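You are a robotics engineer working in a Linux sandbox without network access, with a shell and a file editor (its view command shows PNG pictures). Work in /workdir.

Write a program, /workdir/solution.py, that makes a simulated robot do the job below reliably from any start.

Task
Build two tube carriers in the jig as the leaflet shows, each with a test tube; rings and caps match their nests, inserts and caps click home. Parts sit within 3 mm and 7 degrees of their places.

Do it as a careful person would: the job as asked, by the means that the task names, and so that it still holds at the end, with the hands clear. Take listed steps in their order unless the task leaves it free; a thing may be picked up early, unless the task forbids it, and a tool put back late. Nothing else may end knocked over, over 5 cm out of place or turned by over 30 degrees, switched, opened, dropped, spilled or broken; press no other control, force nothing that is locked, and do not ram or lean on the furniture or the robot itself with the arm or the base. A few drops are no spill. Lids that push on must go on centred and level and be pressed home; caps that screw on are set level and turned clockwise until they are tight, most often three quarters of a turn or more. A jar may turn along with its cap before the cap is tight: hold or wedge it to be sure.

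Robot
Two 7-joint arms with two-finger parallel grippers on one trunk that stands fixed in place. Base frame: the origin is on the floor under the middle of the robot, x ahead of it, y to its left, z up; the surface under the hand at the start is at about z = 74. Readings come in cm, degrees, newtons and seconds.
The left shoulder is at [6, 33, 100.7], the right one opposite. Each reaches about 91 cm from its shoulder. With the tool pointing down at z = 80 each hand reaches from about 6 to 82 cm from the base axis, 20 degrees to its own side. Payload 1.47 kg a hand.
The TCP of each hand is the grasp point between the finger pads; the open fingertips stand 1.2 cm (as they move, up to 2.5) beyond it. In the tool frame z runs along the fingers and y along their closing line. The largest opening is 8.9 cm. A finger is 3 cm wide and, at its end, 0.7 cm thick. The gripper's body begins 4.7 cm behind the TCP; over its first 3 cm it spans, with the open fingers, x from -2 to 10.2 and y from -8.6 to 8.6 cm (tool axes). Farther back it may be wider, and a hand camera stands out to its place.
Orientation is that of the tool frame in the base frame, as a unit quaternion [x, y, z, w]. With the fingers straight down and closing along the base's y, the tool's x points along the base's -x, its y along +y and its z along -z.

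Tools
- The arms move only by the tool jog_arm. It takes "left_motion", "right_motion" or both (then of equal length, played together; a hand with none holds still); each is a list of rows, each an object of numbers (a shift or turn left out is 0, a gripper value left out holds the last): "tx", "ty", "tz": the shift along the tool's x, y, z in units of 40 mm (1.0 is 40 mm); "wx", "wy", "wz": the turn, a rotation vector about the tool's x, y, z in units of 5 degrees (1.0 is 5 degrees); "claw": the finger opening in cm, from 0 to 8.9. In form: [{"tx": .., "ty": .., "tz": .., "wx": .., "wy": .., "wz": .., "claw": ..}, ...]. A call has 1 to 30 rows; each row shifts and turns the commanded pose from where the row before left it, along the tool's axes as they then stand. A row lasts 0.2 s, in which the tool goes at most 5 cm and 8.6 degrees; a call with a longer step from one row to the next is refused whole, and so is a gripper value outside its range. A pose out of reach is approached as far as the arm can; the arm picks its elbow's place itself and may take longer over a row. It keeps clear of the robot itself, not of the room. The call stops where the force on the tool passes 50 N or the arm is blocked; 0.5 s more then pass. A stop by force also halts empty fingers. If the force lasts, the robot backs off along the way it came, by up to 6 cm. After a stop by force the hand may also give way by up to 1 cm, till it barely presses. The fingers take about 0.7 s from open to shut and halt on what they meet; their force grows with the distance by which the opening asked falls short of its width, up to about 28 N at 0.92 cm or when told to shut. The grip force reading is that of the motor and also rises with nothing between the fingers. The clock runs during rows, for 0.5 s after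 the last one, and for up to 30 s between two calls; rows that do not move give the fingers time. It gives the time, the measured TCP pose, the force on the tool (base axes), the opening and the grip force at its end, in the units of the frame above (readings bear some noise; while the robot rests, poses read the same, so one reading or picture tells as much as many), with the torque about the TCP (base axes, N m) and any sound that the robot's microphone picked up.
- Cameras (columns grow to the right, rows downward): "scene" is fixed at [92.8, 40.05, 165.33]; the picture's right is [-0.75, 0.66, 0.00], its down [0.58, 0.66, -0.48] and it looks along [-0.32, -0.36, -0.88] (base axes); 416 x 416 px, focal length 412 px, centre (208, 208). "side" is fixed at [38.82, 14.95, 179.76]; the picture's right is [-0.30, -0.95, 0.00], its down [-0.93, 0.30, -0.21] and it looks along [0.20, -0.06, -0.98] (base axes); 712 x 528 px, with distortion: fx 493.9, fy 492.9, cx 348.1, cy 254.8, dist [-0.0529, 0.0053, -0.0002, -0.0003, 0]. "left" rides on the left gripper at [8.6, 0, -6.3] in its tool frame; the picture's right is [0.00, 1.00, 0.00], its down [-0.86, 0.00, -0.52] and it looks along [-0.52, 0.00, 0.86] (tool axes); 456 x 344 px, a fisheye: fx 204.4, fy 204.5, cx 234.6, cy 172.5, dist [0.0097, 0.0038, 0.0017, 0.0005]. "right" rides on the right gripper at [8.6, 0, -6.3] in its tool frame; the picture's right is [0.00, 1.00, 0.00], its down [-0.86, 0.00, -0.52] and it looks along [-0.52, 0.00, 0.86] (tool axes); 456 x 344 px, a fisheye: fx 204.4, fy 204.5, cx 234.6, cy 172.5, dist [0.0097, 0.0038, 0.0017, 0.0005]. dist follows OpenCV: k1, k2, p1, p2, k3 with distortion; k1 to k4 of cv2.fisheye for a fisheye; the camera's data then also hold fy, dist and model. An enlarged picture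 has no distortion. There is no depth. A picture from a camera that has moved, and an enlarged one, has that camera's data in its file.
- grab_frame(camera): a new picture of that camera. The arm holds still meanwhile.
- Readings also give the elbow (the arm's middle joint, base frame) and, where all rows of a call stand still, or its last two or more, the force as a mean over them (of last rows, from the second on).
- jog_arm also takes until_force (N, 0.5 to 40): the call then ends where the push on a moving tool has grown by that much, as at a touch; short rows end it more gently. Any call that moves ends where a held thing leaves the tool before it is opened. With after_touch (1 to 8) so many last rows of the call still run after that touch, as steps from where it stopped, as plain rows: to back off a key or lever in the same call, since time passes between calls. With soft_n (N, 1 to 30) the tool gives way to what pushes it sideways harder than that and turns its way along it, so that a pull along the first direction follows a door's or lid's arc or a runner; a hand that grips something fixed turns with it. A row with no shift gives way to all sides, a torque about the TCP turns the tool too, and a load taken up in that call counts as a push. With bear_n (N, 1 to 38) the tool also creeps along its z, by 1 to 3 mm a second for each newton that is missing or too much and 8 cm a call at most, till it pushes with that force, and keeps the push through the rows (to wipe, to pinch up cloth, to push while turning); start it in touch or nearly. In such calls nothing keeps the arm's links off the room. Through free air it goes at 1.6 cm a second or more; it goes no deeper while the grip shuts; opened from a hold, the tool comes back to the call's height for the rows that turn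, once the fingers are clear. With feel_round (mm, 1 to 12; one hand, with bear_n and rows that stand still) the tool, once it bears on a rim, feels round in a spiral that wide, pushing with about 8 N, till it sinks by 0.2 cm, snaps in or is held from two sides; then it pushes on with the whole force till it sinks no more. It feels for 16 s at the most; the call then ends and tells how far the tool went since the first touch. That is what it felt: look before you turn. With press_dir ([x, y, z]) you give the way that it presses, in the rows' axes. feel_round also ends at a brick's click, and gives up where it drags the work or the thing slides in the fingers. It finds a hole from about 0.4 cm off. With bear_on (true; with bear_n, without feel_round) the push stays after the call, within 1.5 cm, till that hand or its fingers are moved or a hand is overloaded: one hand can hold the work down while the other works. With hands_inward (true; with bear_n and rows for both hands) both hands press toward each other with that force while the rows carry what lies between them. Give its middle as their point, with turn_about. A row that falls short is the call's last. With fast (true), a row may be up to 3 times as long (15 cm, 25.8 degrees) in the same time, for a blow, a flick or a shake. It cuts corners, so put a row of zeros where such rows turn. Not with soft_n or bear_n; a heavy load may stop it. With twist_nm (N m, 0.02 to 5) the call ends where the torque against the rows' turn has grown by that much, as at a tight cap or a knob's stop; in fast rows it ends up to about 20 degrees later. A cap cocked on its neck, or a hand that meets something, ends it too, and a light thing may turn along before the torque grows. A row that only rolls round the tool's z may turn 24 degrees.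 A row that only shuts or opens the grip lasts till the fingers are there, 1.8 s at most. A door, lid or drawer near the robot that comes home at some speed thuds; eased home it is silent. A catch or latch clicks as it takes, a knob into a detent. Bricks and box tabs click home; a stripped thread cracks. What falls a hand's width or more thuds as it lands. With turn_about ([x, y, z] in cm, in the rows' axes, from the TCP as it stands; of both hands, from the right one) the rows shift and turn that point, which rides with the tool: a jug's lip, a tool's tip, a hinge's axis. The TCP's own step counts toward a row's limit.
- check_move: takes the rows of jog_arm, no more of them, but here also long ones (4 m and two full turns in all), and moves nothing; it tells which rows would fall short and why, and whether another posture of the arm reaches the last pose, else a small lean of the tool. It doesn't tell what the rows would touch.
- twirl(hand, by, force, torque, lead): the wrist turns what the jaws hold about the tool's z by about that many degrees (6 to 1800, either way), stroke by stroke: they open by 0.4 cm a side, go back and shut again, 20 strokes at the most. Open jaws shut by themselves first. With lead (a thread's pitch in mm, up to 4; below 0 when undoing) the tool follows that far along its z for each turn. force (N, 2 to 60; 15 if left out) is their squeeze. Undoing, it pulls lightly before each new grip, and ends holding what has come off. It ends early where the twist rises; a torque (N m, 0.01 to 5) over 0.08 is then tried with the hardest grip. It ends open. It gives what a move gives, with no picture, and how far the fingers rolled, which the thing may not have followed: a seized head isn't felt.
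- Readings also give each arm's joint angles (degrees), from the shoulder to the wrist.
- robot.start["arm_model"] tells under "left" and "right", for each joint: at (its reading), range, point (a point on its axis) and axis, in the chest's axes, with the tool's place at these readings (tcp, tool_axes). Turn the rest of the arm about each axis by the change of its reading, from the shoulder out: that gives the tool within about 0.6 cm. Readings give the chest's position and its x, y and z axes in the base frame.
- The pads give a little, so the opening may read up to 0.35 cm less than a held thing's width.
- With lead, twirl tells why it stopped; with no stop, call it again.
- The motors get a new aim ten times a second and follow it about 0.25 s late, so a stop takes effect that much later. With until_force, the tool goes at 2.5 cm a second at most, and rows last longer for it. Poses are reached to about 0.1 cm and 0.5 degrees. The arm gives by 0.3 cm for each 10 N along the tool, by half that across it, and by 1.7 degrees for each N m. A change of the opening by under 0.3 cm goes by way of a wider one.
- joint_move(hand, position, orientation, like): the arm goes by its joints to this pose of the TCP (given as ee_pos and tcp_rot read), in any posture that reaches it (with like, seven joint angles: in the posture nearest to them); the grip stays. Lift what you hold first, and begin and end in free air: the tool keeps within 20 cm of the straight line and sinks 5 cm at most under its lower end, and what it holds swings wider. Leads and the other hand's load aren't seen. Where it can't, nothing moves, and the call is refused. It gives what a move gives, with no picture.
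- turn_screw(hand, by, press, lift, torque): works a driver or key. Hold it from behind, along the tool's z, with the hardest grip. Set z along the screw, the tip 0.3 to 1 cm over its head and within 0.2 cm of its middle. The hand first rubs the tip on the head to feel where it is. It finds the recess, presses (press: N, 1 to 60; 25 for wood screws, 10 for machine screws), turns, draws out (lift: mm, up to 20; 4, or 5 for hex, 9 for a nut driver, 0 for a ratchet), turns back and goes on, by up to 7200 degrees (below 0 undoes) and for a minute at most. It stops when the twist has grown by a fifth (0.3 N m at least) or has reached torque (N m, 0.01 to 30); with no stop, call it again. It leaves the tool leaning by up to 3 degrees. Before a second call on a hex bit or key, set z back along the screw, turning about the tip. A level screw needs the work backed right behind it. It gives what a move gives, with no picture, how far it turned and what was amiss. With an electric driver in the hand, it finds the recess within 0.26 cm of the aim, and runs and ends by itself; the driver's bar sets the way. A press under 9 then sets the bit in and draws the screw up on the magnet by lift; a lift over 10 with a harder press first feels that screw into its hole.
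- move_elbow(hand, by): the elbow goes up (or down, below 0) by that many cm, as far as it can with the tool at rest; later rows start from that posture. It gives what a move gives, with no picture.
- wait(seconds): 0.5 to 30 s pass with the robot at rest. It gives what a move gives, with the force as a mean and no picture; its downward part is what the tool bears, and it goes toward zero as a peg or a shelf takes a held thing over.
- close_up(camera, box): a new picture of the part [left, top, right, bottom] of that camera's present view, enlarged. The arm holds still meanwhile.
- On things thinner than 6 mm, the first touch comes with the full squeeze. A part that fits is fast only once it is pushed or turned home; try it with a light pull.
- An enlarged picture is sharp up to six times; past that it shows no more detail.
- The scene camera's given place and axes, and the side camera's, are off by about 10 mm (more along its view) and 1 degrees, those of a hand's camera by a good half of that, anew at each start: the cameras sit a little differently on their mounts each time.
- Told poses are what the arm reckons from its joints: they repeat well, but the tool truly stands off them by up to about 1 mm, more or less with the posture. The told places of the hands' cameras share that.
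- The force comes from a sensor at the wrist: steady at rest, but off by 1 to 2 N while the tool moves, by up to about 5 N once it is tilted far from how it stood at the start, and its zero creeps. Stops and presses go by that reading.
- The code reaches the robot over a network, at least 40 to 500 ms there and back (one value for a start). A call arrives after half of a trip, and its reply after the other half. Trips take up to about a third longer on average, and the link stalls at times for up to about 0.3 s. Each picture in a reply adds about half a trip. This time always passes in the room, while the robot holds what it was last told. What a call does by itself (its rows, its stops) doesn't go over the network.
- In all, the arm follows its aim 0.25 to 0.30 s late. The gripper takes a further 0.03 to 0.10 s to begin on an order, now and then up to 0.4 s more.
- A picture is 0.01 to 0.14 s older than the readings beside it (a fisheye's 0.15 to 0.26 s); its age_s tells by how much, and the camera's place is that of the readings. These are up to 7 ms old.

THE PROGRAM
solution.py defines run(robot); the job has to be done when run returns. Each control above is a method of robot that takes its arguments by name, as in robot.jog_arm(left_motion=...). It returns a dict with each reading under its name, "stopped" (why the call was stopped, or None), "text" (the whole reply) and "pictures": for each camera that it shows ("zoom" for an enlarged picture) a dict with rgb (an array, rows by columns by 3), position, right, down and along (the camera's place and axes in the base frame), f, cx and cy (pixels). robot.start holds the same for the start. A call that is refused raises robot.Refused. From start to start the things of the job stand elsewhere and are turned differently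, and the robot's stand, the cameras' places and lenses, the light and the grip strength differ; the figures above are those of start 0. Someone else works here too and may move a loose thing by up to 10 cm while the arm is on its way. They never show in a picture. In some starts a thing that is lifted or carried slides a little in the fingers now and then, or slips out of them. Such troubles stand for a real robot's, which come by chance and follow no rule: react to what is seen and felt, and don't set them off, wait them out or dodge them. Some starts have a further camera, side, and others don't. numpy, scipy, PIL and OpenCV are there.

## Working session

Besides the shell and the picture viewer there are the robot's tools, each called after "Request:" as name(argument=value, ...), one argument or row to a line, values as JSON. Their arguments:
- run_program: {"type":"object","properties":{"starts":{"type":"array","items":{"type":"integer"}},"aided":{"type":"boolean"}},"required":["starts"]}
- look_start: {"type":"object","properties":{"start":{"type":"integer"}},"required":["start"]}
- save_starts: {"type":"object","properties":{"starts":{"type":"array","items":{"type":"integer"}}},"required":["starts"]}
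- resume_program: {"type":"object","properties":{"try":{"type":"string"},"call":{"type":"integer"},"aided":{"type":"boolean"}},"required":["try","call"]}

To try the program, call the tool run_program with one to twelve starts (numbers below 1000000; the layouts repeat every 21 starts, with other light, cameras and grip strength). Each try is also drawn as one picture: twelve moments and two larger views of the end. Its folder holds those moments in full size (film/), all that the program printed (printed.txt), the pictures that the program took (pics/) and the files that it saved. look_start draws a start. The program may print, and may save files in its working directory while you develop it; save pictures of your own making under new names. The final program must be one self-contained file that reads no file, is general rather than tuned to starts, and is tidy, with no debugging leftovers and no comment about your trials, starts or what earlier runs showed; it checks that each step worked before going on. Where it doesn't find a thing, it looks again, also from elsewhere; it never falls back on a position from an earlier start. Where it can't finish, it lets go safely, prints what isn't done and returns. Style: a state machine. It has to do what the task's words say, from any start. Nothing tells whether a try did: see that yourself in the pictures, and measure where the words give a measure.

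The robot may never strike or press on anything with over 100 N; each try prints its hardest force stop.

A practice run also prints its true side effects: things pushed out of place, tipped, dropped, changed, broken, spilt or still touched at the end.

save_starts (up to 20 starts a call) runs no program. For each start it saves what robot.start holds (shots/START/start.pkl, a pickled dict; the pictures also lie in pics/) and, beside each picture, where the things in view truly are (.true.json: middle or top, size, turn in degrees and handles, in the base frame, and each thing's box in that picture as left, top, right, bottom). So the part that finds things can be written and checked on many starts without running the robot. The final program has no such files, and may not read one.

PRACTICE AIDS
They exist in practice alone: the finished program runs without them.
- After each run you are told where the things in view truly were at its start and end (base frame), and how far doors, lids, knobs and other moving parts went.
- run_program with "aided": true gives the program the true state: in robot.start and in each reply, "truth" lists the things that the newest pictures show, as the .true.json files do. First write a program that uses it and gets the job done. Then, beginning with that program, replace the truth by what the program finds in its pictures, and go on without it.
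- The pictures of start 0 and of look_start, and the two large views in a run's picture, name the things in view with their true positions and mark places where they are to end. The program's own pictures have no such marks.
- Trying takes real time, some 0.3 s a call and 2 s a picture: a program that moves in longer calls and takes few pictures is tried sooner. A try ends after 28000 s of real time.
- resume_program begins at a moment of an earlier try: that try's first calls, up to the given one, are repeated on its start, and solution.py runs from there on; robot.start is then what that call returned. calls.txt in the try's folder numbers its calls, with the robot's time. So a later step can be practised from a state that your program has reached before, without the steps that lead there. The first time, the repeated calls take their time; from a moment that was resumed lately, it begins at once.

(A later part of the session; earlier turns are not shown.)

```bash
cd /workdir; cat src/30_view.py src/40_hand.py
```

```text
# ---------------------------------------------------------------- pictures

COLOURS = {
    "table": lambda warm, green, light: (abs(warm) < 0.1) & (abs(green) < 0.08),
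    "white": lambda warm, green, light: (abs(warm - 0.26) < 0.19) & (abs(green) < 0.14) & (light > -0.5),
    "steel": lambda warm, green, light: (abs(warm - 0.2) < 0.22) & (abs(green) < 0.14),
    "black": lambda warm, green, light: (abs(warm - 0.2) < 0.22) & (abs(green) < 0.14) & (light < -0.1),
    "red": lambda warm, green, light: (warm > 0.6) & (green < -0.2),
    "yellow": lambda warm, green, light: (warm > 0.5) & (green > 0.03),
    "blue": lambda warm, green, light: warm < -0.16,
}


@dataclass
class Camera:
    """What has been learnt about a hand camera: its mount's error (shift, turn) and how it renders the table."""

    mount: np.ndarray = field(default_factory=lambda: np.zeros(6))
    table_colour: np.ndarray = None


class View:
    """One picture of a hand camera, with the camera's pose corrected by its mount's error."""

    def __init__(self, picture, camera, blockers=()):
        self.camera = camera
        self.rgb = np.asarray(picture["rgb"])
        self.size = np.array(self.rgb.shape[1::-1])
        self.told_eye = np.array(picture["position"], float)
        told = np.column_stack([picture["right"], picture["down"], picture["along"]])
        self.told_axes = Rotation.from_matrix(told).as_matrix()
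        self.focal = np.array([picture["f"], picture.get("fy", picture["f"])], float)
        self.centre = np.array([picture["cx"], picture["cy"]], float) - 0.5
        self.bend = np.array(picture["dist"], float) if picture.get("model") == "fisheye" else None
        self.blockers = list(blockers)
        self.correct(camera.mount)
        self.smooth = cv2.GaussianBlur(np.sqrt(self.rgb.astype(np.float32) + 8), (0, 0), 0.8)
        self._slopes = {}

    def correct(self, mount):
        self.eye = self.told_eye + self.told_axes @ mount[:3]
        self.axes = self.told_axes @ Rotation.from_rotvec(mount[3:]).as_matrix()

    def _bent(self, angle):
        return angle * (1 + sum(k * angle ** (2 * i + 2) for i, k in enumerate(self.bend)))

    def project(self, points):
        p = (points - self.eye) @ self.axes
        if self.bend is None:
            return self.centre + self.focal * p[..., :2] / np.maximum(p[..., 2:], 1e-3)
        off = np.maximum(np.linalg.norm(p[..., :2], axis=-1, keepdims=True), 1e-9)
        return self.centre + self.focal * p[..., :2] / off * self._bent(np.arctan2(off, p[..., 2:]))

    def rays(self, pixels):
        p = (np.asarray(pixels, float) - self.centre) / self.focal
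        if self.bend is None:
            return unit(np.concatenate([p, np.ones_like(p[..., :1])], -1)) @ self.axes.T
        off = np.maximum(np.linalg.norm(p, axis=-1, keepdims=True), 1e-9)
        angle = off
        for _ in range(5):
            angle = angle * off / self._bent(angle)
        return np.concatenate([p / off * np.sin(angle), np.cos(angle)], -1) @ self.axes.T

    def on_level(self, pixels, height):
        """Where the pixels' rays meet the horizontal plane at this height."""
        rays = self.rays(pixels)
        return self.eye + rays * (height - self.eye[2]) / np.minimum(rays[..., 2:], -1e-3)

    def pixel_size(self, point):
        """The length that one pixel covers at the point."""
        across = frame_about(unit(point - self.eye), self.axes[:, 0]).T[:2] * 0.1
        return 0.1 / np.linalg.norm(self.project(point + across) - self.project(point), axis=1).mean()

    def shows(self, points, blockers=(), margin=3):
        pixels = self.project(points)
        shown = ((pixels >= margin) & (pixels <= self.size - 1 - margin)).all(-1)
        for blocker in [*self.blockers, *blockers]:
            shown &= ~blocker.hides(points, self.eye)
        return shown

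    def sample(self, image, pixels):
        pixels = np.asarray(pixels, np.float32)
        grid = pixels if pixels.ndim == 3 else pixels[None]
        values = cv2.remap(image, grid, None, cv2.INTER_LINEAR, borderMode=cv2.BORDER_REPLICATE)
        return values if pixels.ndim == 3 else values[0]

    def tints(self, pixels):
        """How much warmer, greener and lighter than the table the pixels are, as logarithms."""
        ratio = np.log(self.sample(self.smooth, pixels) ** 2 / (self.camera.table_colour + 8))
        red, green, blue = np.moveaxis(ratio, -1, 0)
        return red - blue, green - (red + blue) / 2, (red + green + blue) / 3

    def coloured(self, pixels, colour):
        return COLOURS[colour](*self.tints(pixels))

    def slopes(self, shrink):
        """Edge directions as double-angle vectors of length 0 to 1, and the slope of the picture's grain."""
        if shrink not in self._slopes:
            image = self.smooth
            if shrink > 1:
                image = image[:len(image) // shrink * shrink, :image.shape[1] // shrink * shrink]
                image = cv2.resize(image, None, fx=1 / shrink, fy=1 / shrink, interpolation=cv2.INTER_AREA)
                image = cv2.GaussianBlur(image, (0, 0), 0.7)
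            gx, gy = cv2.Scharr(image, -1, 1, 0) / 32, cv2.Scharr(image, -1, 0, 1) / 32
            xx, yy, xy = (gx * gx).sum(2), (gy * gy).sum(2), (gx * gy).sum(2)
            power = xx + yy + 1e-9
            grain = max(float(np.sqrt(np.percentile(power[power > 1e-6], 40))), 0.02)
            strength = np.sqrt(power) / (np.sqrt(power) + 4 * grain) / power
            self._slopes[shrink] = np.dstack([(xx - yy) * strength, 2 * xy * strength]), grain
        return self._slopes[shrink]


@dataclass
class Fit:
    """A solid as fitted to a picture. `quality` is the share of its edges in view that the picture bears out."""

    solid: Solid
    quality: float
    in_view: float
    information: np.ndarray


def outline(view, solid, blockers=(), pitch=4.0):
    """The solid's edge points that the view shows, their normals in the picture, their weights and their share."""
    points, tangents, weights = solid.edges(view.eye, pitch * view.pixel_size(solid.middle))
    shown = view.shows(points, blockers)
    share = weights[shown].sum() / max(weights.sum(), 1e-9)
    points, tangents, weights = points[shown], tangents[shown], weights[shown]
    along = view.project(points + 0.01 * tangents) - view.project(points)
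    length = np.linalg.norm(along, axis=1)
    weights = weights * np.minimum(length / 0.01 * view.pixel_size(solid.middle), 1)
    normals = unit(along[:, ::-1] * [1, -1])
    alike = (normals @ normals.T) ** 8 @ weights
    return points, normals, weights * (alike.mean() / (alike + 1e-9)) ** 0.8 if len(points) else weights, share


def slide(view, solid, reach, blockers=(), peaks=1, cell=0.03):
    """Slides the solid's outline over the picture by up to `reach` and returns (score, solid) at the best matches."""
    pixel = view.pixel_size(solid.middle)
    shrink = int(np.clip(cell / pixel + 0.5, 1, 100 * cell))
    points, normals, weights, _ = outline(view, solid, blockers, 2.5 * shrink)
    if len(points) < 8:
        return []
    slopes, _ = view.slopes(shrink)
    span = int(reach / pixel / shrink) + 1
    padded = cv2.copyMakeBorder(slopes, *[span + 1] * 4, cv2.BORDER_CONSTANT)
    cells = np.round((view.project(points) + 0.5) / shrink - 0.5).astype(int)
    corner = cells.min(0)
    pattern = np.zeros((*(cells.max(0) - corner + 1)[::-1], 2), np.float32)
    double = np.column_stack([normals[:, 0] ** 2 - normals[:, 1] ** 2, 2 * normals.prod(1)])
    np.add.at(pattern, tuple((cells - corner).T[::-1]), double * weights[:, None] / weights.sum())
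    (x, y), (rows, columns) = corner + 1, pattern.shape[:2]
    scores = cv2.matchTemplate(padded[y:y + rows + 2 * span, x:x + columns + 2 * span], pattern, cv2.TM_CCORR)
    found = []
    for _ in range(peaks):
        _, score, _, best = cv2.minMaxLoc(scores)
        cv2.circle(scores, best, 3, -1.0, -1)
        pixels = view.project(solid.middle) + (np.array(best) - span) * shrink
        found.append((score, solid.moved(view.on_level(pixels, solid.middle[2]) - solid.middle)))
    return found


def nearest_edges(view, pixels, normals, width):
    """For each pixel, how far along its normal the best edge lies, and how sure that is (0 to 1)."""
    span = int(2.2 * width) + 2
    steps = np.arange(-span, span + 1)
    lines = pixels[:, None] + steps[None, :, None] * normals[:, None]
    along = normals[:, None, ::-1] * [1.2, -1.2]
    colours = sum(view.sample(view.smooth, lines + side * along) for side in (-1, 0, 1)) / 3
    slope = np.linalg.norm(colours[:, 2:] - colours[:, :-2], axis=2) / 2
    left, middle, right = slope[:, :-2], slope[:, 1:-1], slope[:, 2:]
    offsets = steps[2:-2] + np.clip(0.5 * (right - left) / np.maximum(2 * middle - left - right, 1e-6), -0.5, 0.5)
    grain = view.slopes(1)[1]
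    sure = np.where((middle >= left) & (middle > right), middle ** 2 / (middle ** 2 + (2.2 * grain) ** 2), 0)
    best = (sure * np.sqrt(middle) * np.exp(-0.5 * (offsets / width) ** 2)).argmax(1)[:, None]
    return np.take_along_axis(offsets, best, 1)[:, 0], np.take_along_axis(sure, best, 1)[:, 0]


def refine(view, solid, spread, blockers=(), axes=np.eye(3), expected=None, widths=(3, 2.2, 1.6, 1.2, 1.0, 1.0)):
    """Fits the solid to the edges near its outline.

    `spread` tells how far it may be from `expected`: three shifts along and three turns about `axes`.
    """
    expected = expected or solid
    prior = 1 / (np.array(spread, float) * ([1] * 3 + [np.pi / 180] * 3) + 1e-6) ** 2
    pixel = view.pixel_size(solid.middle)
    pitch, slack = float(np.clip(0.05 / pixel, 1.5, 4)), max(0.022 / pixel, 1.0)
    for turn, width in enumerate(slack * np.array(widths)):
        if turn % 3 == 0:
            points, normals, weights, share = outline(view, solid, blockers, pitch)
            if len(points) < 8:
                return Fit(solid, 0.0, 0.0, np.eye(3))
        pixels = view.project(points)
        offsets, sure = nearest_edges(view, pixels, normals, width)
        pull = np.column_stack([((view.project(points + 0.01 * e) - pixels) * normals).sum(1) / 0.01 for e in np.eye(3)])
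        rates = np.hstack([pull @ axes, np.cross(points - solid.middle, pull) @ axes])
        strayed = np.concatenate([(solid.middle - expected.middle) @ axes, np.cross(expected.axis, solid.axis) @ axes])
        step = np.zeros(6)
        for _ in range(3):
            trust = weights * sure / (1 + ((offsets - rates @ step) / (0.7 * width)) ** 2) ** 2
            trust = trust * min(1.0, 40 / max(trust.sum(), 1e-9))
            information = rates.T @ (rates * trust[:, None])
            step = np.linalg.solve(information + np.diag(prior), rates.T @ (trust * offsets) - prior * strayed)
        rotation, middle = Rotation.from_rotvec(axes @ step[3:]), solid.middle
        points = middle + axes @ step[:3] + rotation.apply(points - middle)
        solid = Solid(solid.shape, middle + axes @ step[:3] + rotation.apply(solid.base - middle), rotation.apply(solid.axis))
    borne = sure * np.exp(-0.5 * ((offsets - rates @ step) / (0.9 * slack)) ** 2)
    return Fit(solid, float(weights @ borne / weights.sum()), float(share), axes @ information[:3, :3] @ axes.T)


# ---------------------------------------------------------------- hands

PAD = 1.5            # half the width of a finger
RELEASE = 1.0        # how much wider than a part the fingers open to let it go


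def tip_depth(opening):
    """How far the fingertips stand beyond the TCP at this opening."""
    return float(np.interp(opening, [0, 2, 3, 4, 5, 7, 8.9], [2.5, 2.55, 2.53, 2.45, 2.33, 1.9, 1.25]))


def finger_boxes(opening):
    tip, half = tip_depth(opening), opening / 2
    knuckle = 5.3 + 0.4 * opening
    one_side = [([-PAD, half, tip - 4.2], [PAD, half + 0.7, tip]),
                ([-PAD, half, -4.7], [PAD, half + 1.5, tip - 1.0]),
                ([-1.3, half, -8.5], [1.3, (half + knuckle) / 2 + 0.9, tip - 4.6]),
                ([-1.3, half, -8.5], [1.3, knuckle, tip - 5.6])]
    mirrored = [([a[0], -b[1], a[2]], [b[0], -a[1], b[2]]) for a, b in one_side]
    return np.array(one_side + mirrored)


def hand_boxes(opening):
    """Boxes round the fingers, the gripper's body, the camera with its boom and the wrist, in the tool's frame."""
    rest = [([-2.9, -5.3, -10], [2.9, 5.3, -4.4]), ([-6.1, -2.1, -12], [0, 2.1, -7.9]),
            ([7.4, -1.5, -10], [11.0, 1.5, -6.2]), ([2, -0.7, -13], [8, 0.7, -8.2]), ([-5, -5.3, -30], [5, 5.3, -10])]
    return np.concatenate([finger_boxes(opening), np.array(rest, float)])


def tool_axes(heading, tilt):
    """The tool's axes with a level closing line. The camera looks along `heading`; a tilt below 0 raises it."""
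    ahead, angle = level(heading), np.radians(tilt)
    z = np.sin(angle) * ahead - np.cos(angle) * UP
    x = -np.cos(angle) * ahead - np.sin(angle) * UP
    return np.column_stack([x, np.cross(z, x), z])


@dataclass
class Pose:
    """A pose of the tool."""

    point: np.ndarray
    heading: float
    tilt: float

    @property
    def axes(self):
        return tool_axes(self.heading, self.tilt)

    def moved(self, shift):
        return Pose(self.point + shift, self.heading, self.tilt)


def into_tool(solid, point, axes):
    return Solid(solid.shape, (solid.base - point) @ axes, solid.axis @ axes)


def out_of_tool(solid, point, axes):
    return Solid(solid.shape, point + axes @ solid.base, axes @ solid.axis)


class Link:
    """The connection to the robot, its newest readings and the sounds that it has heard."""

    def __init__(self, robot):
        self.robot, self.readings, self.sounds = robot, robot.start, []

    def note(self, readings):
        self.readings = readings
        self.sounds += re.findall(r"\w+", str(readings.get("heard") or ""))

    def play(self, motions, **limits):
        """Plays the rows of one hand or of both. Tells whether they ran through without a stop."""
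        count = max(map(len, motions.values()))
        for first in range(0, count, 30):
            rows = {f"{side}_motion": (rows + [{}] * count)[first:min(first + 30, count)] for side, rows in motions.items()}
            self.note(self.robot.jog_arm(**rows, **limits))
            if self.readings["stopped"]:
                return False
        return True


class Arm:
    """The kinematics of an arm."""

    def __init__(self, model, chest):
        self.zero, self.hinges = np.array(model["at"]), unit(model["axis"])
        self.pivots, self.tcp = np.array(model["point"]) + chest, np.array(model["tcp"]) + chest
        self.tool = np.array(model["tool_axes"]).T

    def forward(self, joints):
        """The TCP, the tool's axes, and the joints' pivots and axes at these angles."""
        turn, shift, pivots, hinges = np.eye(3), np.zeros(3), [], []
        steps = Rotation.from_rotvec(self.hinges * np.radians(joints - self.zero)[:, None]).as_matrix()
        for pivot, hinge, step in zip(self.pivots, self.hinges, steps):
            pivots.append(turn @ pivot + shift)
            hinges.append(turn @ hinge)
            turn, shift = turn @ step, shift + turn @ (pivot - step @ pivot)
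        return turn @ self.tcp + shift, turn @ self.tool, np.array(pivots), np.array(hinges)

    def follow(self, joints, poses, free=np.ones(7)):
        """The joint angles at each pose when the free joints move as little as they can, as the robot has them do."""
        joints, course = np.array(joints, float), []
        for pose in poses:
            for _ in range(8):
                point, axes, pivots, hinges = self.forward(joints)
                error = np.concatenate([pose.point - point, 30 * Rotation.from_matrix(pose.axes @ axes.T).as_rotvec()])
                if np.linalg.norm(error) < 0.05:
                    break
                rates = np.vstack([np.cross(hinges, point - pivots).T, 30 * hinges.T]) * free
                step = rates.T @ np.linalg.solve(rates @ rates.T + 0.5 * np.eye(6), error)
                joints = joints + np.degrees(step) * min(1.0, 3 / np.linalg.norm(error))
            course.append(joints)
        return np.array(course)


class Hand:
    """One arm with its gripper and camera."""

    MAX_TWIST = 145

    def __init__(self, link, side):
        self.link, self.side = link, side
        self.sign = 1 if side == "left" else -1
        start = link.robot.start
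        self.arm = arm = Arm(start["arm_model"][side], np.array(start["chest position"]))
        self.shoulder, elbow, wrist = arm.pivots[1::2]
        self.span = np.linalg.norm(elbow - self.shoulder) + np.linalg.norm(wrist - elbow)
        self.wrist_back = (arm.tcp - wrist) @ arm.tool[:, 2]
        self.wrist_aside = np.linalg.norm(np.cross(arm.tcp - wrist, arm.tool[:, 2]))
        self.roll_sign = -np.sign(arm.hinges[6] @ arm.tool[:, 2])
        spot = np.array([44.0, 46.0 * self.sign, TABLE + 26])
        self.rest = Pose(spot, self.bearing(spot) + 180, 0)
        self.camera = Camera()
        self.lens = View(start["pictures"][side], self.camera)
        self.lens_mount = ((self.lens.told_eye - self.point) @ self.axes, self.axes.T @ self.lens.told_axes)

    def read(self, name):
        return self.link.readings[f"{self.side}_{name}"]

    @property
    def point(self):
        return np.array(self.read("ee_pos"), float)

    @property
    def axes(self):
        return Rotation.from_quat(self.read("tcp_rot")).as_matrix()

    @property
    def opening(self):
        return float(self.read("width"))

    @property
    def joints(self):
        return np.array(self.read("joint angles"), float)

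    @property
    def pose(self):
        x, y, z = self.axes.T
        return Pose(self.point, heading_of(y) - 90, np.degrees(np.arctan2(-x[2], -z[2])))

    def bearing(self, point):
        return heading_of(point - self.shoulder)

    def twist(self, pose):
        """About the angle of the wrist's last joint in this pose: 0 with the camera on the far side."""
        return wrap(pose.heading - self.bearing(pose.point) - 180)

    def slack(self, pose):
        """How much farther the arm could stretch in this pose."""
        z = pose.axes[:, 2]
        to_wrist = pose.point - self.wrist_back * z - self.shoulder
        along = to_wrist @ z
        return self.span - np.hypot(along, np.linalg.norm(to_wrist - along * z) - self.wrist_aside)

    def reaches(self, pose, spare=1.0):
        outward = (pose.point - self.wrist_back * pose.axes[:, 2] - self.shoulder) @ level(self.bearing(pose.point))
        return self.slack(pose) > spare and abs(self.twist(pose)) < self.MAX_TWIST and outward > 18

    def is_at(self, pose):
        return np.linalg.norm(self.point - pose.point) < 0.5 and np.trace(self.axes.T @ pose.axes) > 2.998

    def strain(self, joints, poses):
        """How near to their ends the joints that roll come on the way through the poses: their largest angle."""
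        way = [pose for start, goal in zip(poses, poses[1:]) for pose in self.route(start, goal)[::-2][::-1]]
        return (abs(self.arm.follow(joints, way))[:, ::2] - [0, 0, 0, 20]).max()

    def posture(self, pose, roll):
        """The joint angles for the pose with the upper arm rolled by this much."""
        guess = [-self.sign * self.bearing(pose.point) - roll, 0, roll, 110, 0, 60, self.roll_sign * self.twist(pose)]
        return self.arm.follow(guess, [pose] * 10, free=np.arange(7) != 2)[-1]

    def take_posture(self, pose, joints):
        with suppress(self.link.robot.Refused):
            self.link.note(self.link.robot.joint_move(hand=self.side, position=pose.point.tolist(), like=joints.tolist(),
                                                      orientation=Rotation.from_matrix(pose.axes).as_quat().tolist()))

    def route(self, start, goal):
        """Poses on the way to the goal, with the wrist turning within its range and the arm within its reach."""
        twist, joint = self.twist(start), self.roll_sign * self.joints[6]
        if abs(twist) > self.MAX_TWIST + 2:
            twist = joint + wrap(twist - joint)
        first = twist + self.bearing(start.point) + 180
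        last = self.twist(goal) + self.bearing(goal.point) + 180
        rows = max(np.linalg.norm(goal.point - start.point) / 4.2, np.hypot(last - first, goal.tilt - start.tilt) / 7.8)
        poses = []
        for share in ramp(rows):
            pose = Pose(start.point + share * (goal.point - start.point), first + share * (last - first),
                        start.tilt + share * (goal.tilt - start.tilt))
            poses.append(self.drawn_in(pose, start, goal))
        return poses

    def drawn_in(self, pose, start, goal):
        """The pose, nearer to the shoulder if the arm would be more stretched there than it need be on its way."""
        short = min(self.slack(start), self.slack(goal), 1.0) - self.slack(pose)
        return pose.moved(-1.1 * max(short, 0) * level(self.bearing(pose.point)))

    def rows(self, poses, opening=None):
        """The rows of jog_arm that lead from the present pose through these poses."""
        point, axes, rows = self.point, self.axes, []
        for pose in poses:
            turn = Rotation.from_matrix(axes.T @ pose.axes).as_rotvec()
            shift = pose.point - point
            count = int(max(np.linalg.norm(shift) / 4.9, np.degrees(np.linalg.norm(turn)) / 8.5)) + 1
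            for _ in range(count):
                rows.append(row(shift / count @ axes, turn / count))
                axes = axes @ Rotation.from_rotvec(turn / count).as_matrix()
            point = pose.point
        if opening is not None:
            rows[-1 if opening > self.opening else len(rows) // 2]["claw"] = float(np.clip(opening, 0, 8.9))
        return rows

    def play(self, rows, **limits):
        return self.link.play({self.side: rows}, **limits)

    def shift(self, *ways, step=2.0, **limits):
        """Moves straight along each of the ways in turn, without turning. Tells whether it got through."""
        shares = [np.diff(ramp(np.linalg.norm(way) / step), prepend=0) for way in ways]
        return self.play([row(share * way @ self.axes) for way, some in zip(ways, shares) for share in some], **limits)

    def grip(self, opening):
        self.play([{"claw": float(np.clip(opening, 0, 8.9))}])

    def fingers(self):
        margin = np.array([0.1, 0.03, 0.1])
        return [Block(self.point, self.axes, low - margin, high + margin) for low, high in finger_boxes(self.opening + 0.1)]

    def look(self, points=None):
        """A new picture: the camera's whole view, or the part of it round the points, enlarged."""
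        if points is None:
            picture = self.link.robot.grab_frame(camera=self.side)["pictures"][self.side]
        else:
            self.lens.told_eye = self.point + self.axes @ self.lens_mount[0]
            self.lens.told_axes = self.axes @ self.lens_mount[1]
            self.lens.correct(self.camera.mount)
            pixels = np.clip(self.lens.project(np.asarray(points)), 0, self.lens.size - 1)
            half = np.maximum((pixels.max(0) - pixels.min(0)) / 2, 36)
            middle = np.clip((pixels.max(0) + pixels.min(0)) / 2, half, self.lens.size - half)
            box = [int(v) for v in np.concatenate([middle - half, middle + half])]
            picture = self.link.robot.close_up(camera=self.side, box=box)["pictures"]["zoom"]
        return View(picture, self.camera, self.fingers())


def row(shift, turn=np.zeros(3)):
    """A row of jog_arm for a shift (cm) and a turn (radians) in the tool's frame."""
    return dict(zip(("tx", "ty", "tz", "wx", "wy", "wz"), map(float, [*shift / 4, *np.degrees(turn) / 5])))


def ramp(rows):
    """Shares of the way, row by row, for a move of `rows` rows at full speed that starts and ends gently."""
    count = int(np.ceil(rows))
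    speeds = np.ones(1) if rows < 0.35 else np.array([0.45, *[1.0] * max(count - 1, 0), 0.55])
    return np.cumsum(speeds) / speeds.sum()


def straight(start, goal, step):
    """Poses along a straight line, about `step` apart."""
    turn = wrap(goal.heading - start.heading)
    return [Pose(start.point + share * (goal.point - start.point), start.heading + share * turn,
                 start.tilt + share * (goal.tilt - start.tilt))
            for share in ramp(np.linalg.norm(goal.point - start.point) / step)]
```

```bash
cd /workdir; cat src/50_bench.py src/55_search.py
```

```text
# ---------------------------------------------------------------- the bench

@dataclass(eq=False)
class Part:
    kind: Kind
    colour: str
    solid: Solid

    def __str__(self):
        return f"{self.colour} {self.kind.name}"


@dataclass(eq=False)
class Nest:
    colour: str
    solid: Solid
    parts: dict = field(default_factory=dict)

    def seat(self, kind):
        """Where a part of this kind belongs."""
        return Solid(kind.shape, self.solid.at(kind.seat))

    def guide(self, kind):
        """What a part of this kind fits onto: a part or the nest itself."""
        return self.parts.get(kind.guide, self)

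    def shift(self, way):
        for thing in [self, *self.parts.values()]:
            thing.solid = thing.solid.moved(way)


class Chart:
    """The bench from above: for each cell, whether bare table shows there."""

    CELL, CORNER, EXTENT = 0.2, np.array([26.0, -68.0]), np.array([80.0, 136.0])

    def __init__(self, views):
        cells = np.indices((self.EXTENT / self.CELL).astype(int)).transpose(1, 2, 0)
        self.places = np.dstack([self.CORNER + cells * self.CELL, np.full(cells.shape[:2], TABLE + TRAY_FLOOR)])
        nearest = np.full(cells.shape[:2], np.inf)
        self.bare = np.zeros(cells.shape[:2], bool)
        for view in views:
            pixels, distance = view.project(self.places), np.linalg.norm(self.places - view.eye, axis=2)
            better = ((pixels >= 0) & (pixels <= view.size - 1)).all(2) & (distance < nearest)
            nearest[better], self.bare[better] = distance[better], view.coloured(pixels, "table")[better]
        self.seen = np.isfinite(nearest)

    def limits(self):
        """The lowest and the highest x and y of the table."""
        xs, ys = self.places[self.bare.mean(1) > 0.25, 0, 0], self.places[0, self.bare.mean(0) > 0.25, 1]
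        return np.array([xs.min(), ys.min()]), np.array([xs.max(), ys.max()])

    def trays(self):
        """The places where a tray's rectangle has tray inside its border and table outside."""
        covered, bare = (self.seen & ~self.bare).astype(np.float32), self.bare.astype(np.float32)
        span = int((np.hypot(*TRAY_SIZE) / 2 + 1.5) / self.CELL)
        offsets = (np.indices((2 * span + 1,) * 2).transpose(1, 2, 0) - span) * self.CELL
        best, headings = np.zeros(covered.shape, np.float32), np.zeros(covered.shape)
        for heading in np.arange(0, 180, 1.5):
            outside = (abs(offsets @ frame_about(UP, level(heading))[:2, :2]) - np.array(TRAY_SIZE) / 2).max(2)
            inner, outer = (outside < 0) & (outside > -1.2), (outside >= 0) & (outside < 1.2)
            scores = cv2.filter2D(covered, -1, inner / inner.sum()) + cv2.filter2D(bare, -1, outer / outer.sum()) - 1
            headings[scores > best], best = heading, np.maximum(best, scores)
        trays = []
        while best.max() > 0.6:
            cell = np.unravel_index(best.argmax(), best.shape)
            trays.append(slab(self.places[cell], headings[cell], TRAY_SIZE, TRAY_RIM))
            cv2.circle(best, (int(cell[1]), int(cell[0])), span, 0.0, -1)
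        return trays

    def leaflet(self, trays):
        """The leaning leaflet, placed by the straight front edge of the largest thing that is not a tray."""
        low, high = self.limits()
        covered = self.seen & ~self.bare & ((self.places[..., :2] > low + 2) & (self.places[..., :2] < high - 2)).all(2)
        for tray in trays:
            covered &= (abs((self.places - tray.origin) @ tray.axes)[..., :2] > tray.high[:2] + 0.5).any(2)
        covered = cv2.morphologyEx(covered.astype(np.uint8), cv2.MORPH_CLOSE, np.ones((5, 5), np.uint8))
        covered = cv2.morphologyEx(covered, cv2.MORPH_OPEN, np.ones((27, 27), np.uint8))
        _, labels, stats, _ = cv2.connectedComponentsWithStats(covered)
        if len(stats) < 2 or stats[1:, cv2.CC_STAT_AREA].max() * self.CELL ** 2 < 200:
            return None
        points = self.places[labels == 1 + stats[1:, cv2.CC_STAT_AREA].argmax()] * [1, 1, 0] + TABLE * UP
        headings = np.arange(-30, 30, 0.5)
        shallow = [np.ptp(np.percentile(points @ level(heading), [0.2, 6])) for heading in headings]
        heading = headings[np.argmin(shallow)]
        back, across, lean = level(heading), level(heading - 90), np.radians(LEAFLET_LEAN)
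        front = np.percentile(points @ back, 0.5)
        ends = points[points @ back < front + 3.5] @ across
        slope = np.sin(lean) * back + np.cos(lean) * UP
        return Block(front * back + TABLE * UP, np.column_stack([across, slope, np.cross(across, slope)]),
                     np.array([ends.min(), 0, -LEAFLET_DEPTH]), np.array([ends.max(), LEAFLET_LENGTH, 0.2]))


class Bench:
    """Where everything on the bench is believed to be."""

    def __init__(self):
        self.nests, self.loose, self.holders = [], [], []
        self.trays, self.leaflet, self.limits = [], None, None

    def chart(self, views):
        chart = Chart(views)
        self.limits, self.trays = chart.limits(), chart.trays()
        self.leaflet = chart.leaflet(self.trays)

    @property
    def jig(self):
        one, other = (nest.solid.base for nest in self.nests)
        return slab((one + other) / 2, heading_of(other - one), JIG_SIZE, JIG_TOP)

    def floor(self, point):
        """The height of the surface under the point."""
        if self.nests and self.jig.covers(point, -0.4):
            return TABLE + JIG_TOP
        return TABLE + TRAY_FLOOR * any(tray.covers(point) for tray in self.trays)

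    def on_table(self, point, margin=0.0):
        return bool(np.all((point[:2] > self.limits[0] + margin) & (point[:2] < self.limits[1] - margin)))

    def solids(self, *but):
        """The solids on the bench, without those of the given parts and nests."""
        things = self.loose + [thing for nest in self.nests for thing in [nest, *nest.parts.values()]]
        return [thing.solid for thing in things if thing not in but] + self.holders

    def blockers(self, near, *but):
        """What may stand in a camera's way near the point."""
        return [solid for solid in self.solids(*but) if apart(solid.middle, near) < 13]

    def obstacles(self, *but):
        """Points on everything that a hand must keep clear of."""
        points = [solid.skin() for solid in self.solids(*but)] + [tray.top(0.22, rim=0.5) for tray in self.trays]
        if self.nests:
            points.append(self.jig.top(0.45))
        if self.leaflet:
            face = self.leaflet.top(1.0)
            points += [face, self.leaflet.top(1.0, rim=0) * [1, 1, 0] + (TABLE + 0.3) * UP]
        return np.vstack(points or [np.zeros((1, 3))])


# ---------------------------------------------------------------- finding things

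SURE, LIKELY, FAIR, POSSIBLE = 0.56, 0.45, 0.35, 0.28         # qualities of fits
WIDE = (7, 5, 3.5, 2.5, 1.6, 1.2, 1.0, 1.0)      # search widths for a fit from a rough guess


def colour_share(view, solid, colour, blockers=()):
    """The share of the solid's surface in view that has this colour."""
    points = solid.faces(view.eye, 0.25)
    points = points[view.shows(points, blockers)]
    return float(view.coloured(view.project(points), colour).mean()) if len(points) else 0.0


def standing_out(view, solid):
    """The share of the solid's surroundings in the picture whose colour differs from that of its surface."""
    if solid.shape.clear:
        return 1.0
    hull = cv2.convexHull(view.project(solid.skin()).astype(np.float32))[:, 0]
    around = np.vstack([np.linspace(a, b, int(np.linalg.norm(b - a)) + 1) for a, b in zip(hull, np.roll(hull, -1, 0))])
    around += unit(around - hull.mean(0)) * 0.35 / view.pixel_size(solid.middle)
    own = np.median(view.tints(view.project(solid.faces(view.eye, 0.25))), axis=1)
    unlike = abs(np.transpose(view.tints(around)) - own) > [0.06 + 0.4 * abs(own[0] - 0.1), 0.15, 0.08 + 2 * abs(own[0] - 0.22)]
    return float(unlike.any(1).mean())


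def locate(view, solid, colour, reach, spread, blockers=(), axes=np.eye(3), depths=(0,)):
    """The best fit of a solid of this colour within `reach` of where it is expected, tried at each depth."""
    best, ray = Fit(solid, 0.0, 0.0, np.eye(3)), unit(solid.middle - view.eye)
    for depth in depths:
        for _, guess in slide(view, solid.moved(depth * ray), reach, blockers, 2):
            fit = refine(view, guess, spread, blockers, axes)
            fit.quality *= min(1.0, colour_share(view, fit.solid, colour, blockers) / 0.7)
            best = max(best, fit, key=lambda f: f.quality)
    return best


def locate_held(view, hand, expected, colour):
    """The fit of a part between the fingers, where it may have slid or swung."""
    best = locate(view, expected, colour, 0.35, [0.12, 0.15, 0.08, 0.5, 2, 0.5], axes=hand.axes)
    if best.quality > 0.66:
        return best
    best.quality += 0.06
    pads, across = hand.point + (tip_depth(hand.opening) - 0.4) * hand.axes[:, 2], hand.axes[:, 1]
    for swing, sag in itertools.product(range(-40, 41, 10), (0, 0.5, 1.0)):
        swung = expected.turned(Rotation.from_rotvec(np.radians(swing) * across), pads).moved(-sag * UP)
        for _, guess in slide(view, swung, 1.5):
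            if abs((guess.middle - hand.point) @ across) < 0.45:
                fit = refine(view, guess, [0.3, 0.15, 0.4, 0.5, 8, 0.5], axes=hand.axes, widths=WIDE)
                fit.quality *= min(1.0, colour_share(view, fit.solid, colour) / 0.7, fit.in_view / 0.4)
                best = max(best, fit, key=lambda f: f.quality)
    return best


def evidence(view, fit):
    """A measure for comparing unlike poses: one that accounts for more edges counts for more."""
    return fit.quality * np.sqrt(fit.solid.edges(view.eye, 0.1)[2].sum() * 0.1)


def locate_anyhow(view, bench, kind, colour, place, reach, known):
    """The best fit of a part that lies in any way within `reach` of the place, even on top of the known solids."""
    def is_new(solid):
        return not any(other.shape is solid.shape and apart(other.middle, solid.middle) < 1.2 for other in known)

    def fitted(solid):
        for widths in (WIDE, WIDE[2:]):
            fit = refine(view, solid, [0.5, 0.5, 0.8, 12, 12, 12], known, widths=widths)
            solid = fit.solid
        fit.quality *= min(1.0, colour_share(view, solid, colour, known) / 0.7, fit.in_view / 0.5)
        fit.quality *= (0.4 + 0.6 * standing_out(view, solid)) * is_new(solid)
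        fit.quality *= solid.skin()[:, 2].min() > bench.floor(solid.middle) - 0.9
        return fit

    floor, guesses = bench.floor(place), []
    top = max([floor + 1] + [solid.skin()[:, 2].max() for solid in known if apart(solid.middle, place) < reach])
    axes = [np.cos(lean) * UP + np.sin(lean) * level(heading) for lean in np.radians(np.arange(0, 91 if kind.symmetric else 181, 18))
            for heading in np.linspace(0, 360, int(19 * np.sin(lean)) + 1, endpoint=False)]
    for axis, height in itertools.product(axes, np.arange(floor, min(top + 0.7, floor + 6), 1.4)):
        solid = centred(kind.shape, place, axis).resting_on(height)
        for score, guess in slide(view, solid, reach, peaks=2, cell=0.08):
            turn = np.cross(unit(solid.middle - view.eye), unit(guess.middle - view.eye))
            if is_new(guess):
                guesses.append((score, guess.turned(Rotation.from_rotvec(turn), guess.middle)))
    guesses = sorted(guesses, key=lambda guess: -guess[0])[:150]
    guesses.sort(key=lambda guess: -guess[0] * colour_share(view, guess[1], colour))
    nothing = Fit(Solid(kind.shape, place), 0.0, 0.0, np.eye(3))
    best = max([nothing] + [fitted(solid) for _, solid in guesses[:24]], key=lambda fit: fit.quality)
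    if best.quality < POSSIBLE:
        return best
    ray, axis = unit(best.solid.middle - view.eye), best.solid.axis
    mirrored = 2 * (axis @ ray) * ray - axis
    rivals = [fitted(guess) for other in (-axis, mirrored, -mirrored, UP) for depth in (0, -0.8)
              for _, guess in slide(view, centred(kind.shape, best.solid.middle + depth * ray, other), 1.0, cell=0.05)]
    best = max([best] + rivals, key=lambda fit: evidence(view, fit))
    best.solid = settled(view, best.solid, bench.floor(best.solid.middle))
    return best


def settled(view, solid, floor):
    """The solid upright if it nearly is, and on the floor if it nearly is, at the same place in the picture."""
    if angle_between(solid.axis, UP) < 5:
        solid = centred(solid.shape, solid.middle, UP)
    height = solid.resting_on(floor).middle[2]
    if solid.middle[2] - height < 0.3:
        return centred(solid.shape, view.on_level(view.project(solid.middle), height), solid.axis)
    return solid


def hollowness(view, solid):
    """How much darker the middle of the solid's nearer end is than the rim of that end."""
    end = solid.shape.height * ((view.eye - solid.middle) @ solid.axis > 0)
    frame, radius = frame_about(solid.axis, level(0)), solid.shape.radius
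    middle, rim = (view.tints(view.project(solid.base + circle(share * radius, end, 0.1) @ frame.T))[2] for share in (0.45, 0.91))
    return float(np.median(rim) - np.median(middle))


def right_way_round(view, part, solid, blockers=()):
    """The solid, or the same turned end for end if that is what the picture shows."""
    flipped, facing = centred(solid.shape, solid.middle, -solid.axis), unit(view.eye - solid.middle) @ solid.axis
    if part.kind.symmetric:
        return flipped if solid.axis[2] < 0 else solid
    if part.kind.name == "cap":
        return flipped if abs(facing) > 0.25 and (hollowness(view, solid) > 0.3) == (facing > 0) else solid
    one, other = (locate(view, pose, part.colour, 0.3, [0.2, 0.2, 0.1, 2, 2, 2], blockers) for pose in (solid, flipped))
    return flipped if evidence(view, other) > 1.15 * evidence(view, one) else solid


def toppled_poses(kind):
    """The ways other than upright in which a part rests on a level surface, with its middle over the origin."""
    shape, poses = kind.shape, []
    corners = shape.profile - [0, shape.height / 2]
    hull = cv2.convexHull(np.vstack([corners, corners * [-1, 1]]).astype(np.float32))[:, 0].astype(float)
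    for a, b in zip(hull, np.roll(hull, -1, 0)):
        way = unit(b - a)
        outward, upward = way[::-1] * [1, -1] * np.sign(a @ (way[::-1] * [1, -1]))
        stable = np.linalg.norm(b - a) > 0.6 and a @ way < 0.2 and b @ way > -0.2
        if stable and outward > -0.01 and -0.9 < upward < (0.9 if kind.symmetric else 1.1):
            headings = range(0, 1 if outward < 0.01 else 180 if kind.symmetric else 360, 15)
            axes = [outward * level(heading) - upward * UP for heading in headings]
            poses.append([centred(shape, np.zeros(3), axis).resting_on(0) for axis in axes])
    return poses


def seeds(view, shape, colour, pitch):
    """Pixels about `pitch` apart that have enough edges of this colour round them for the shape."""
    pixel = view.pixel_size(view.on_level(view.size / 2, TABLE))
    pixels = np.indices(view.size[::-1]).transpose(1, 2, 0)[..., ::-1]
    tinted = cv2.dilate(view.coloured(pixels, colour).astype(np.uint8), np.ones((3, 3), np.uint8)) > 0
    edges = tinted & (np.linalg.norm(view.slopes(1)[0], axis=2) > 0.55)
    window, step = int((2 * shape.radius + pitch) / pixel), max(int(pitch / pixel), 3)
    counts = cv2.boxFilter(edges.astype(np.float32), -1, (window, window), normalize=False)
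    grid = np.s_[step // 2::step, step // 2::step]
    return pixels[grid][counts[grid] > 7 * shape.radius / pixel]


def search(views, bench, shape, colour, poses=None, floor=None, known=(), depths=(0,)):
    """Fits of the shape, upright or in one of the poses, best first. Places that the known solids take up are left out."""
    floor, poses, guesses = floor or bench.floor, poses or [Solid(shape, np.zeros(3))], []
    for view in views:
        for pixel in seeds(view, shape, colour, 1.6):
            place = view.on_level(pixel, TABLE + poses[0].middle[2])
            place = view.on_level(pixel, floor(place) + poses[0].middle[2])
            hidden = bench.leaflet and bench.leaflet.hides(place[None], view.eye)[0]
            if hidden or not bench.on_table(place) or any(overlap(shape, place, solid, 1.2) for solid in known):
                continue
            matches = [match for pose in poses for match in slide(view, pose.moved(place - pose.middle), 0.9)]
            score, solid = max(matches, key=lambda match: match[0], default=(0.0, None))
            if score > 0.25 and colour_share(view, solid, colour) > 0.25:
                guesses.append((score, view, solid))
    fits, tried = [], []
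    for _, view, solid in sorted(guesses, key=lambda guess: -guess[0]):
        if len(tried) < 30 and all(apart(solid.middle, place) > 0.6 for place in tried):
            tried.append(solid.middle)
            place = view.on_level(view.project(solid.middle), floor(solid.middle) + poses[0].middle[2])
            fits.append(judge(views, solid.moved(place - solid.middle), colour, known, depths))
    fits = [fit for fit in fits if not any(overlap(shape, fit.solid.middle, solid) for solid in known)]
    return sorted(fits, key=lambda fit: -fit.quality)


def judge(views, solid, colour, known=(), depths=(0,)):
    """The solid's fit to all the views that show it: its mean pose and its mean quality."""
    blockers = [other for other in known if apart(other.middle, solid.middle) < 8]
    spread = [0.3, 0.3, 0.02 + max(depths) / 2, 0, 0, 0 if abs(solid.axis[2]) > 0.99 else 10]
    views = [view for view in views if view.shows(solid.middle[None])[0]]
    fits = [locate(view, solid, colour, 0.5, spread, blockers, depths=depths) for view in views]
    weights = np.array([fit.in_view ** 4 for fit in fits])
    if weights.sum() < 0.1:
        return Fit(solid, 0.0, 0.0, np.eye(3))
    qualities = np.array([fit.quality * (0.4 + 0.6 * standing_out(view, fit.solid)) for view, fit in zip(views, fits)])
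    trust = weights * qualities ** 4 + 1e-9
    solid = Solid(solid.shape, trust @ [fit.solid.base for fit in fits] / trust.sum(), unit(trust @ [fit.solid.axis for fit in fits]))
    return Fit(solid, float(weights @ qualities / (weights.sum() + 0.1)), float(weights.max()), np.eye(3))


def sighted(views, bench, thing):
    """Whether one of the views shows the part or the nest about where it is believed to be."""
    blockers = bench.blockers(thing.solid.middle, thing)
    return any(locate(view, thing.solid, thing.colour, 0.7, [0.3, 0.3, 0.1, 2, 2, 0], blockers).quality > LIKELY for view in views)


def is_seated(solid, seat, lean):
    off = solid.middle - seat.middle
    return np.hypot(*off[:2]) < 0.55 and abs(off[2]) < 0.3 and angle_between(solid.axis, seat.axis) < lean


def overlap(shape, middle, solid, tolerance=0.3):
    """Whether a shape with this middle would take up the solid's place."""
    along = np.clip((middle - solid.base) @ solid.axis, 0, solid.shape.height)
    return apart(middle, solid.at(along)) < shape.radius + solid.shape.radius - tolerance


def find_nests(views, bench):
    """The best pair of a yellow and a blue nest that lie as far apart as the jig has them."""
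    colours = KINDS["cap"].colours
    found = [[fit for view in views
              for fit in search([view], bench, NEST, colour, floor=lambda _: TABLE + JIG_TOP, depths=(-1.5, 0, 1.5))]
             for colour in colours]
    pairs = [pair for pair in itertools.product(*found) if min(fit.quality for fit in pair) > 0.2
             and abs(apart(pair[0].solid.base, pair[1].solid.base) - NEST_GAP) < 2.5]
    best = max(pairs, key=lambda pair: pair[0].quality + pair[1].quality, default=())
    return [Nest(colour, Solid(NEST, np.array([*fit.solid.base[:2], TABLE + JIG_TOP]))) for colour, fit in zip(colours, best)]


def find_holders(views, bench):
    """The empty tube holders that are part of one of the trays."""
    pairs = [[judge(views, Solid(HOLDER, tray.origin + tray.axes @ [way * x, way * y, TRAY_FLOOR]), "black") for x, y in HOLDER_PLACES]
             for tray in bench.trays for way in (1, -1)]
    pairs = [pair for pair in pairs if pair[0].quality + pair[1].quality > 0.5]
    return [fit.solid for fit in max(pairs, key=lambda pair: pair[0].quality + pair[1].quality, default=[])]


def fit_mount(camera, sightings, nests):
    """Solves for the camera's mount and the nests' places from (view, nest, fit) sightings, and gives the misfit."""
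    terms = []
    for view, nest, fit in sightings:
        seen = (fit.solid.middle - view.eye) @ view.axes
        spread = np.linalg.inv(view.axes.T @ fit.information @ view.axes) + 0.025 ** 2 * np.eye(3) + np.outer(seen, seen) * 0.006 ** 2
        terms.append((view, nests.index(nest), seen, np.linalg.cholesky(np.linalg.inv(spread)).T))
    believed = np.array([nest.solid.middle for nest in nests])

    def misfits(values):
        turn, places = Rotation.from_rotvec(values[3:6]).as_matrix(), values[6:].reshape(-1, 3)
        found = [root @ (((places[index] - view.told_eye) @ view.told_axes - values[:3]) @ turn - seen)
                 for view, index, seen, root in terms]
        return np.concatenate([*found, values[:6] / [0.4, 0.4, 0.8, 0.012, 0.012, 0.012],
                               ((places - believed) / [3, 3, 0.02]).ravel()])

    solution = least_squares(misfits, np.concatenate([camera.mount, believed.ravel()]), loss="soft_l1", f_scale=2)
    camera.mount = solution.x[:6]
    for nest, place in zip(nests, solution.x[6:].reshape(-1, 3)):
        nest.shift((place - nest.solid.middle) * [1, 1, 0])
    return float(np.sqrt(np.mean(solution.fun[:3 * len(terms)] ** 2)))
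```

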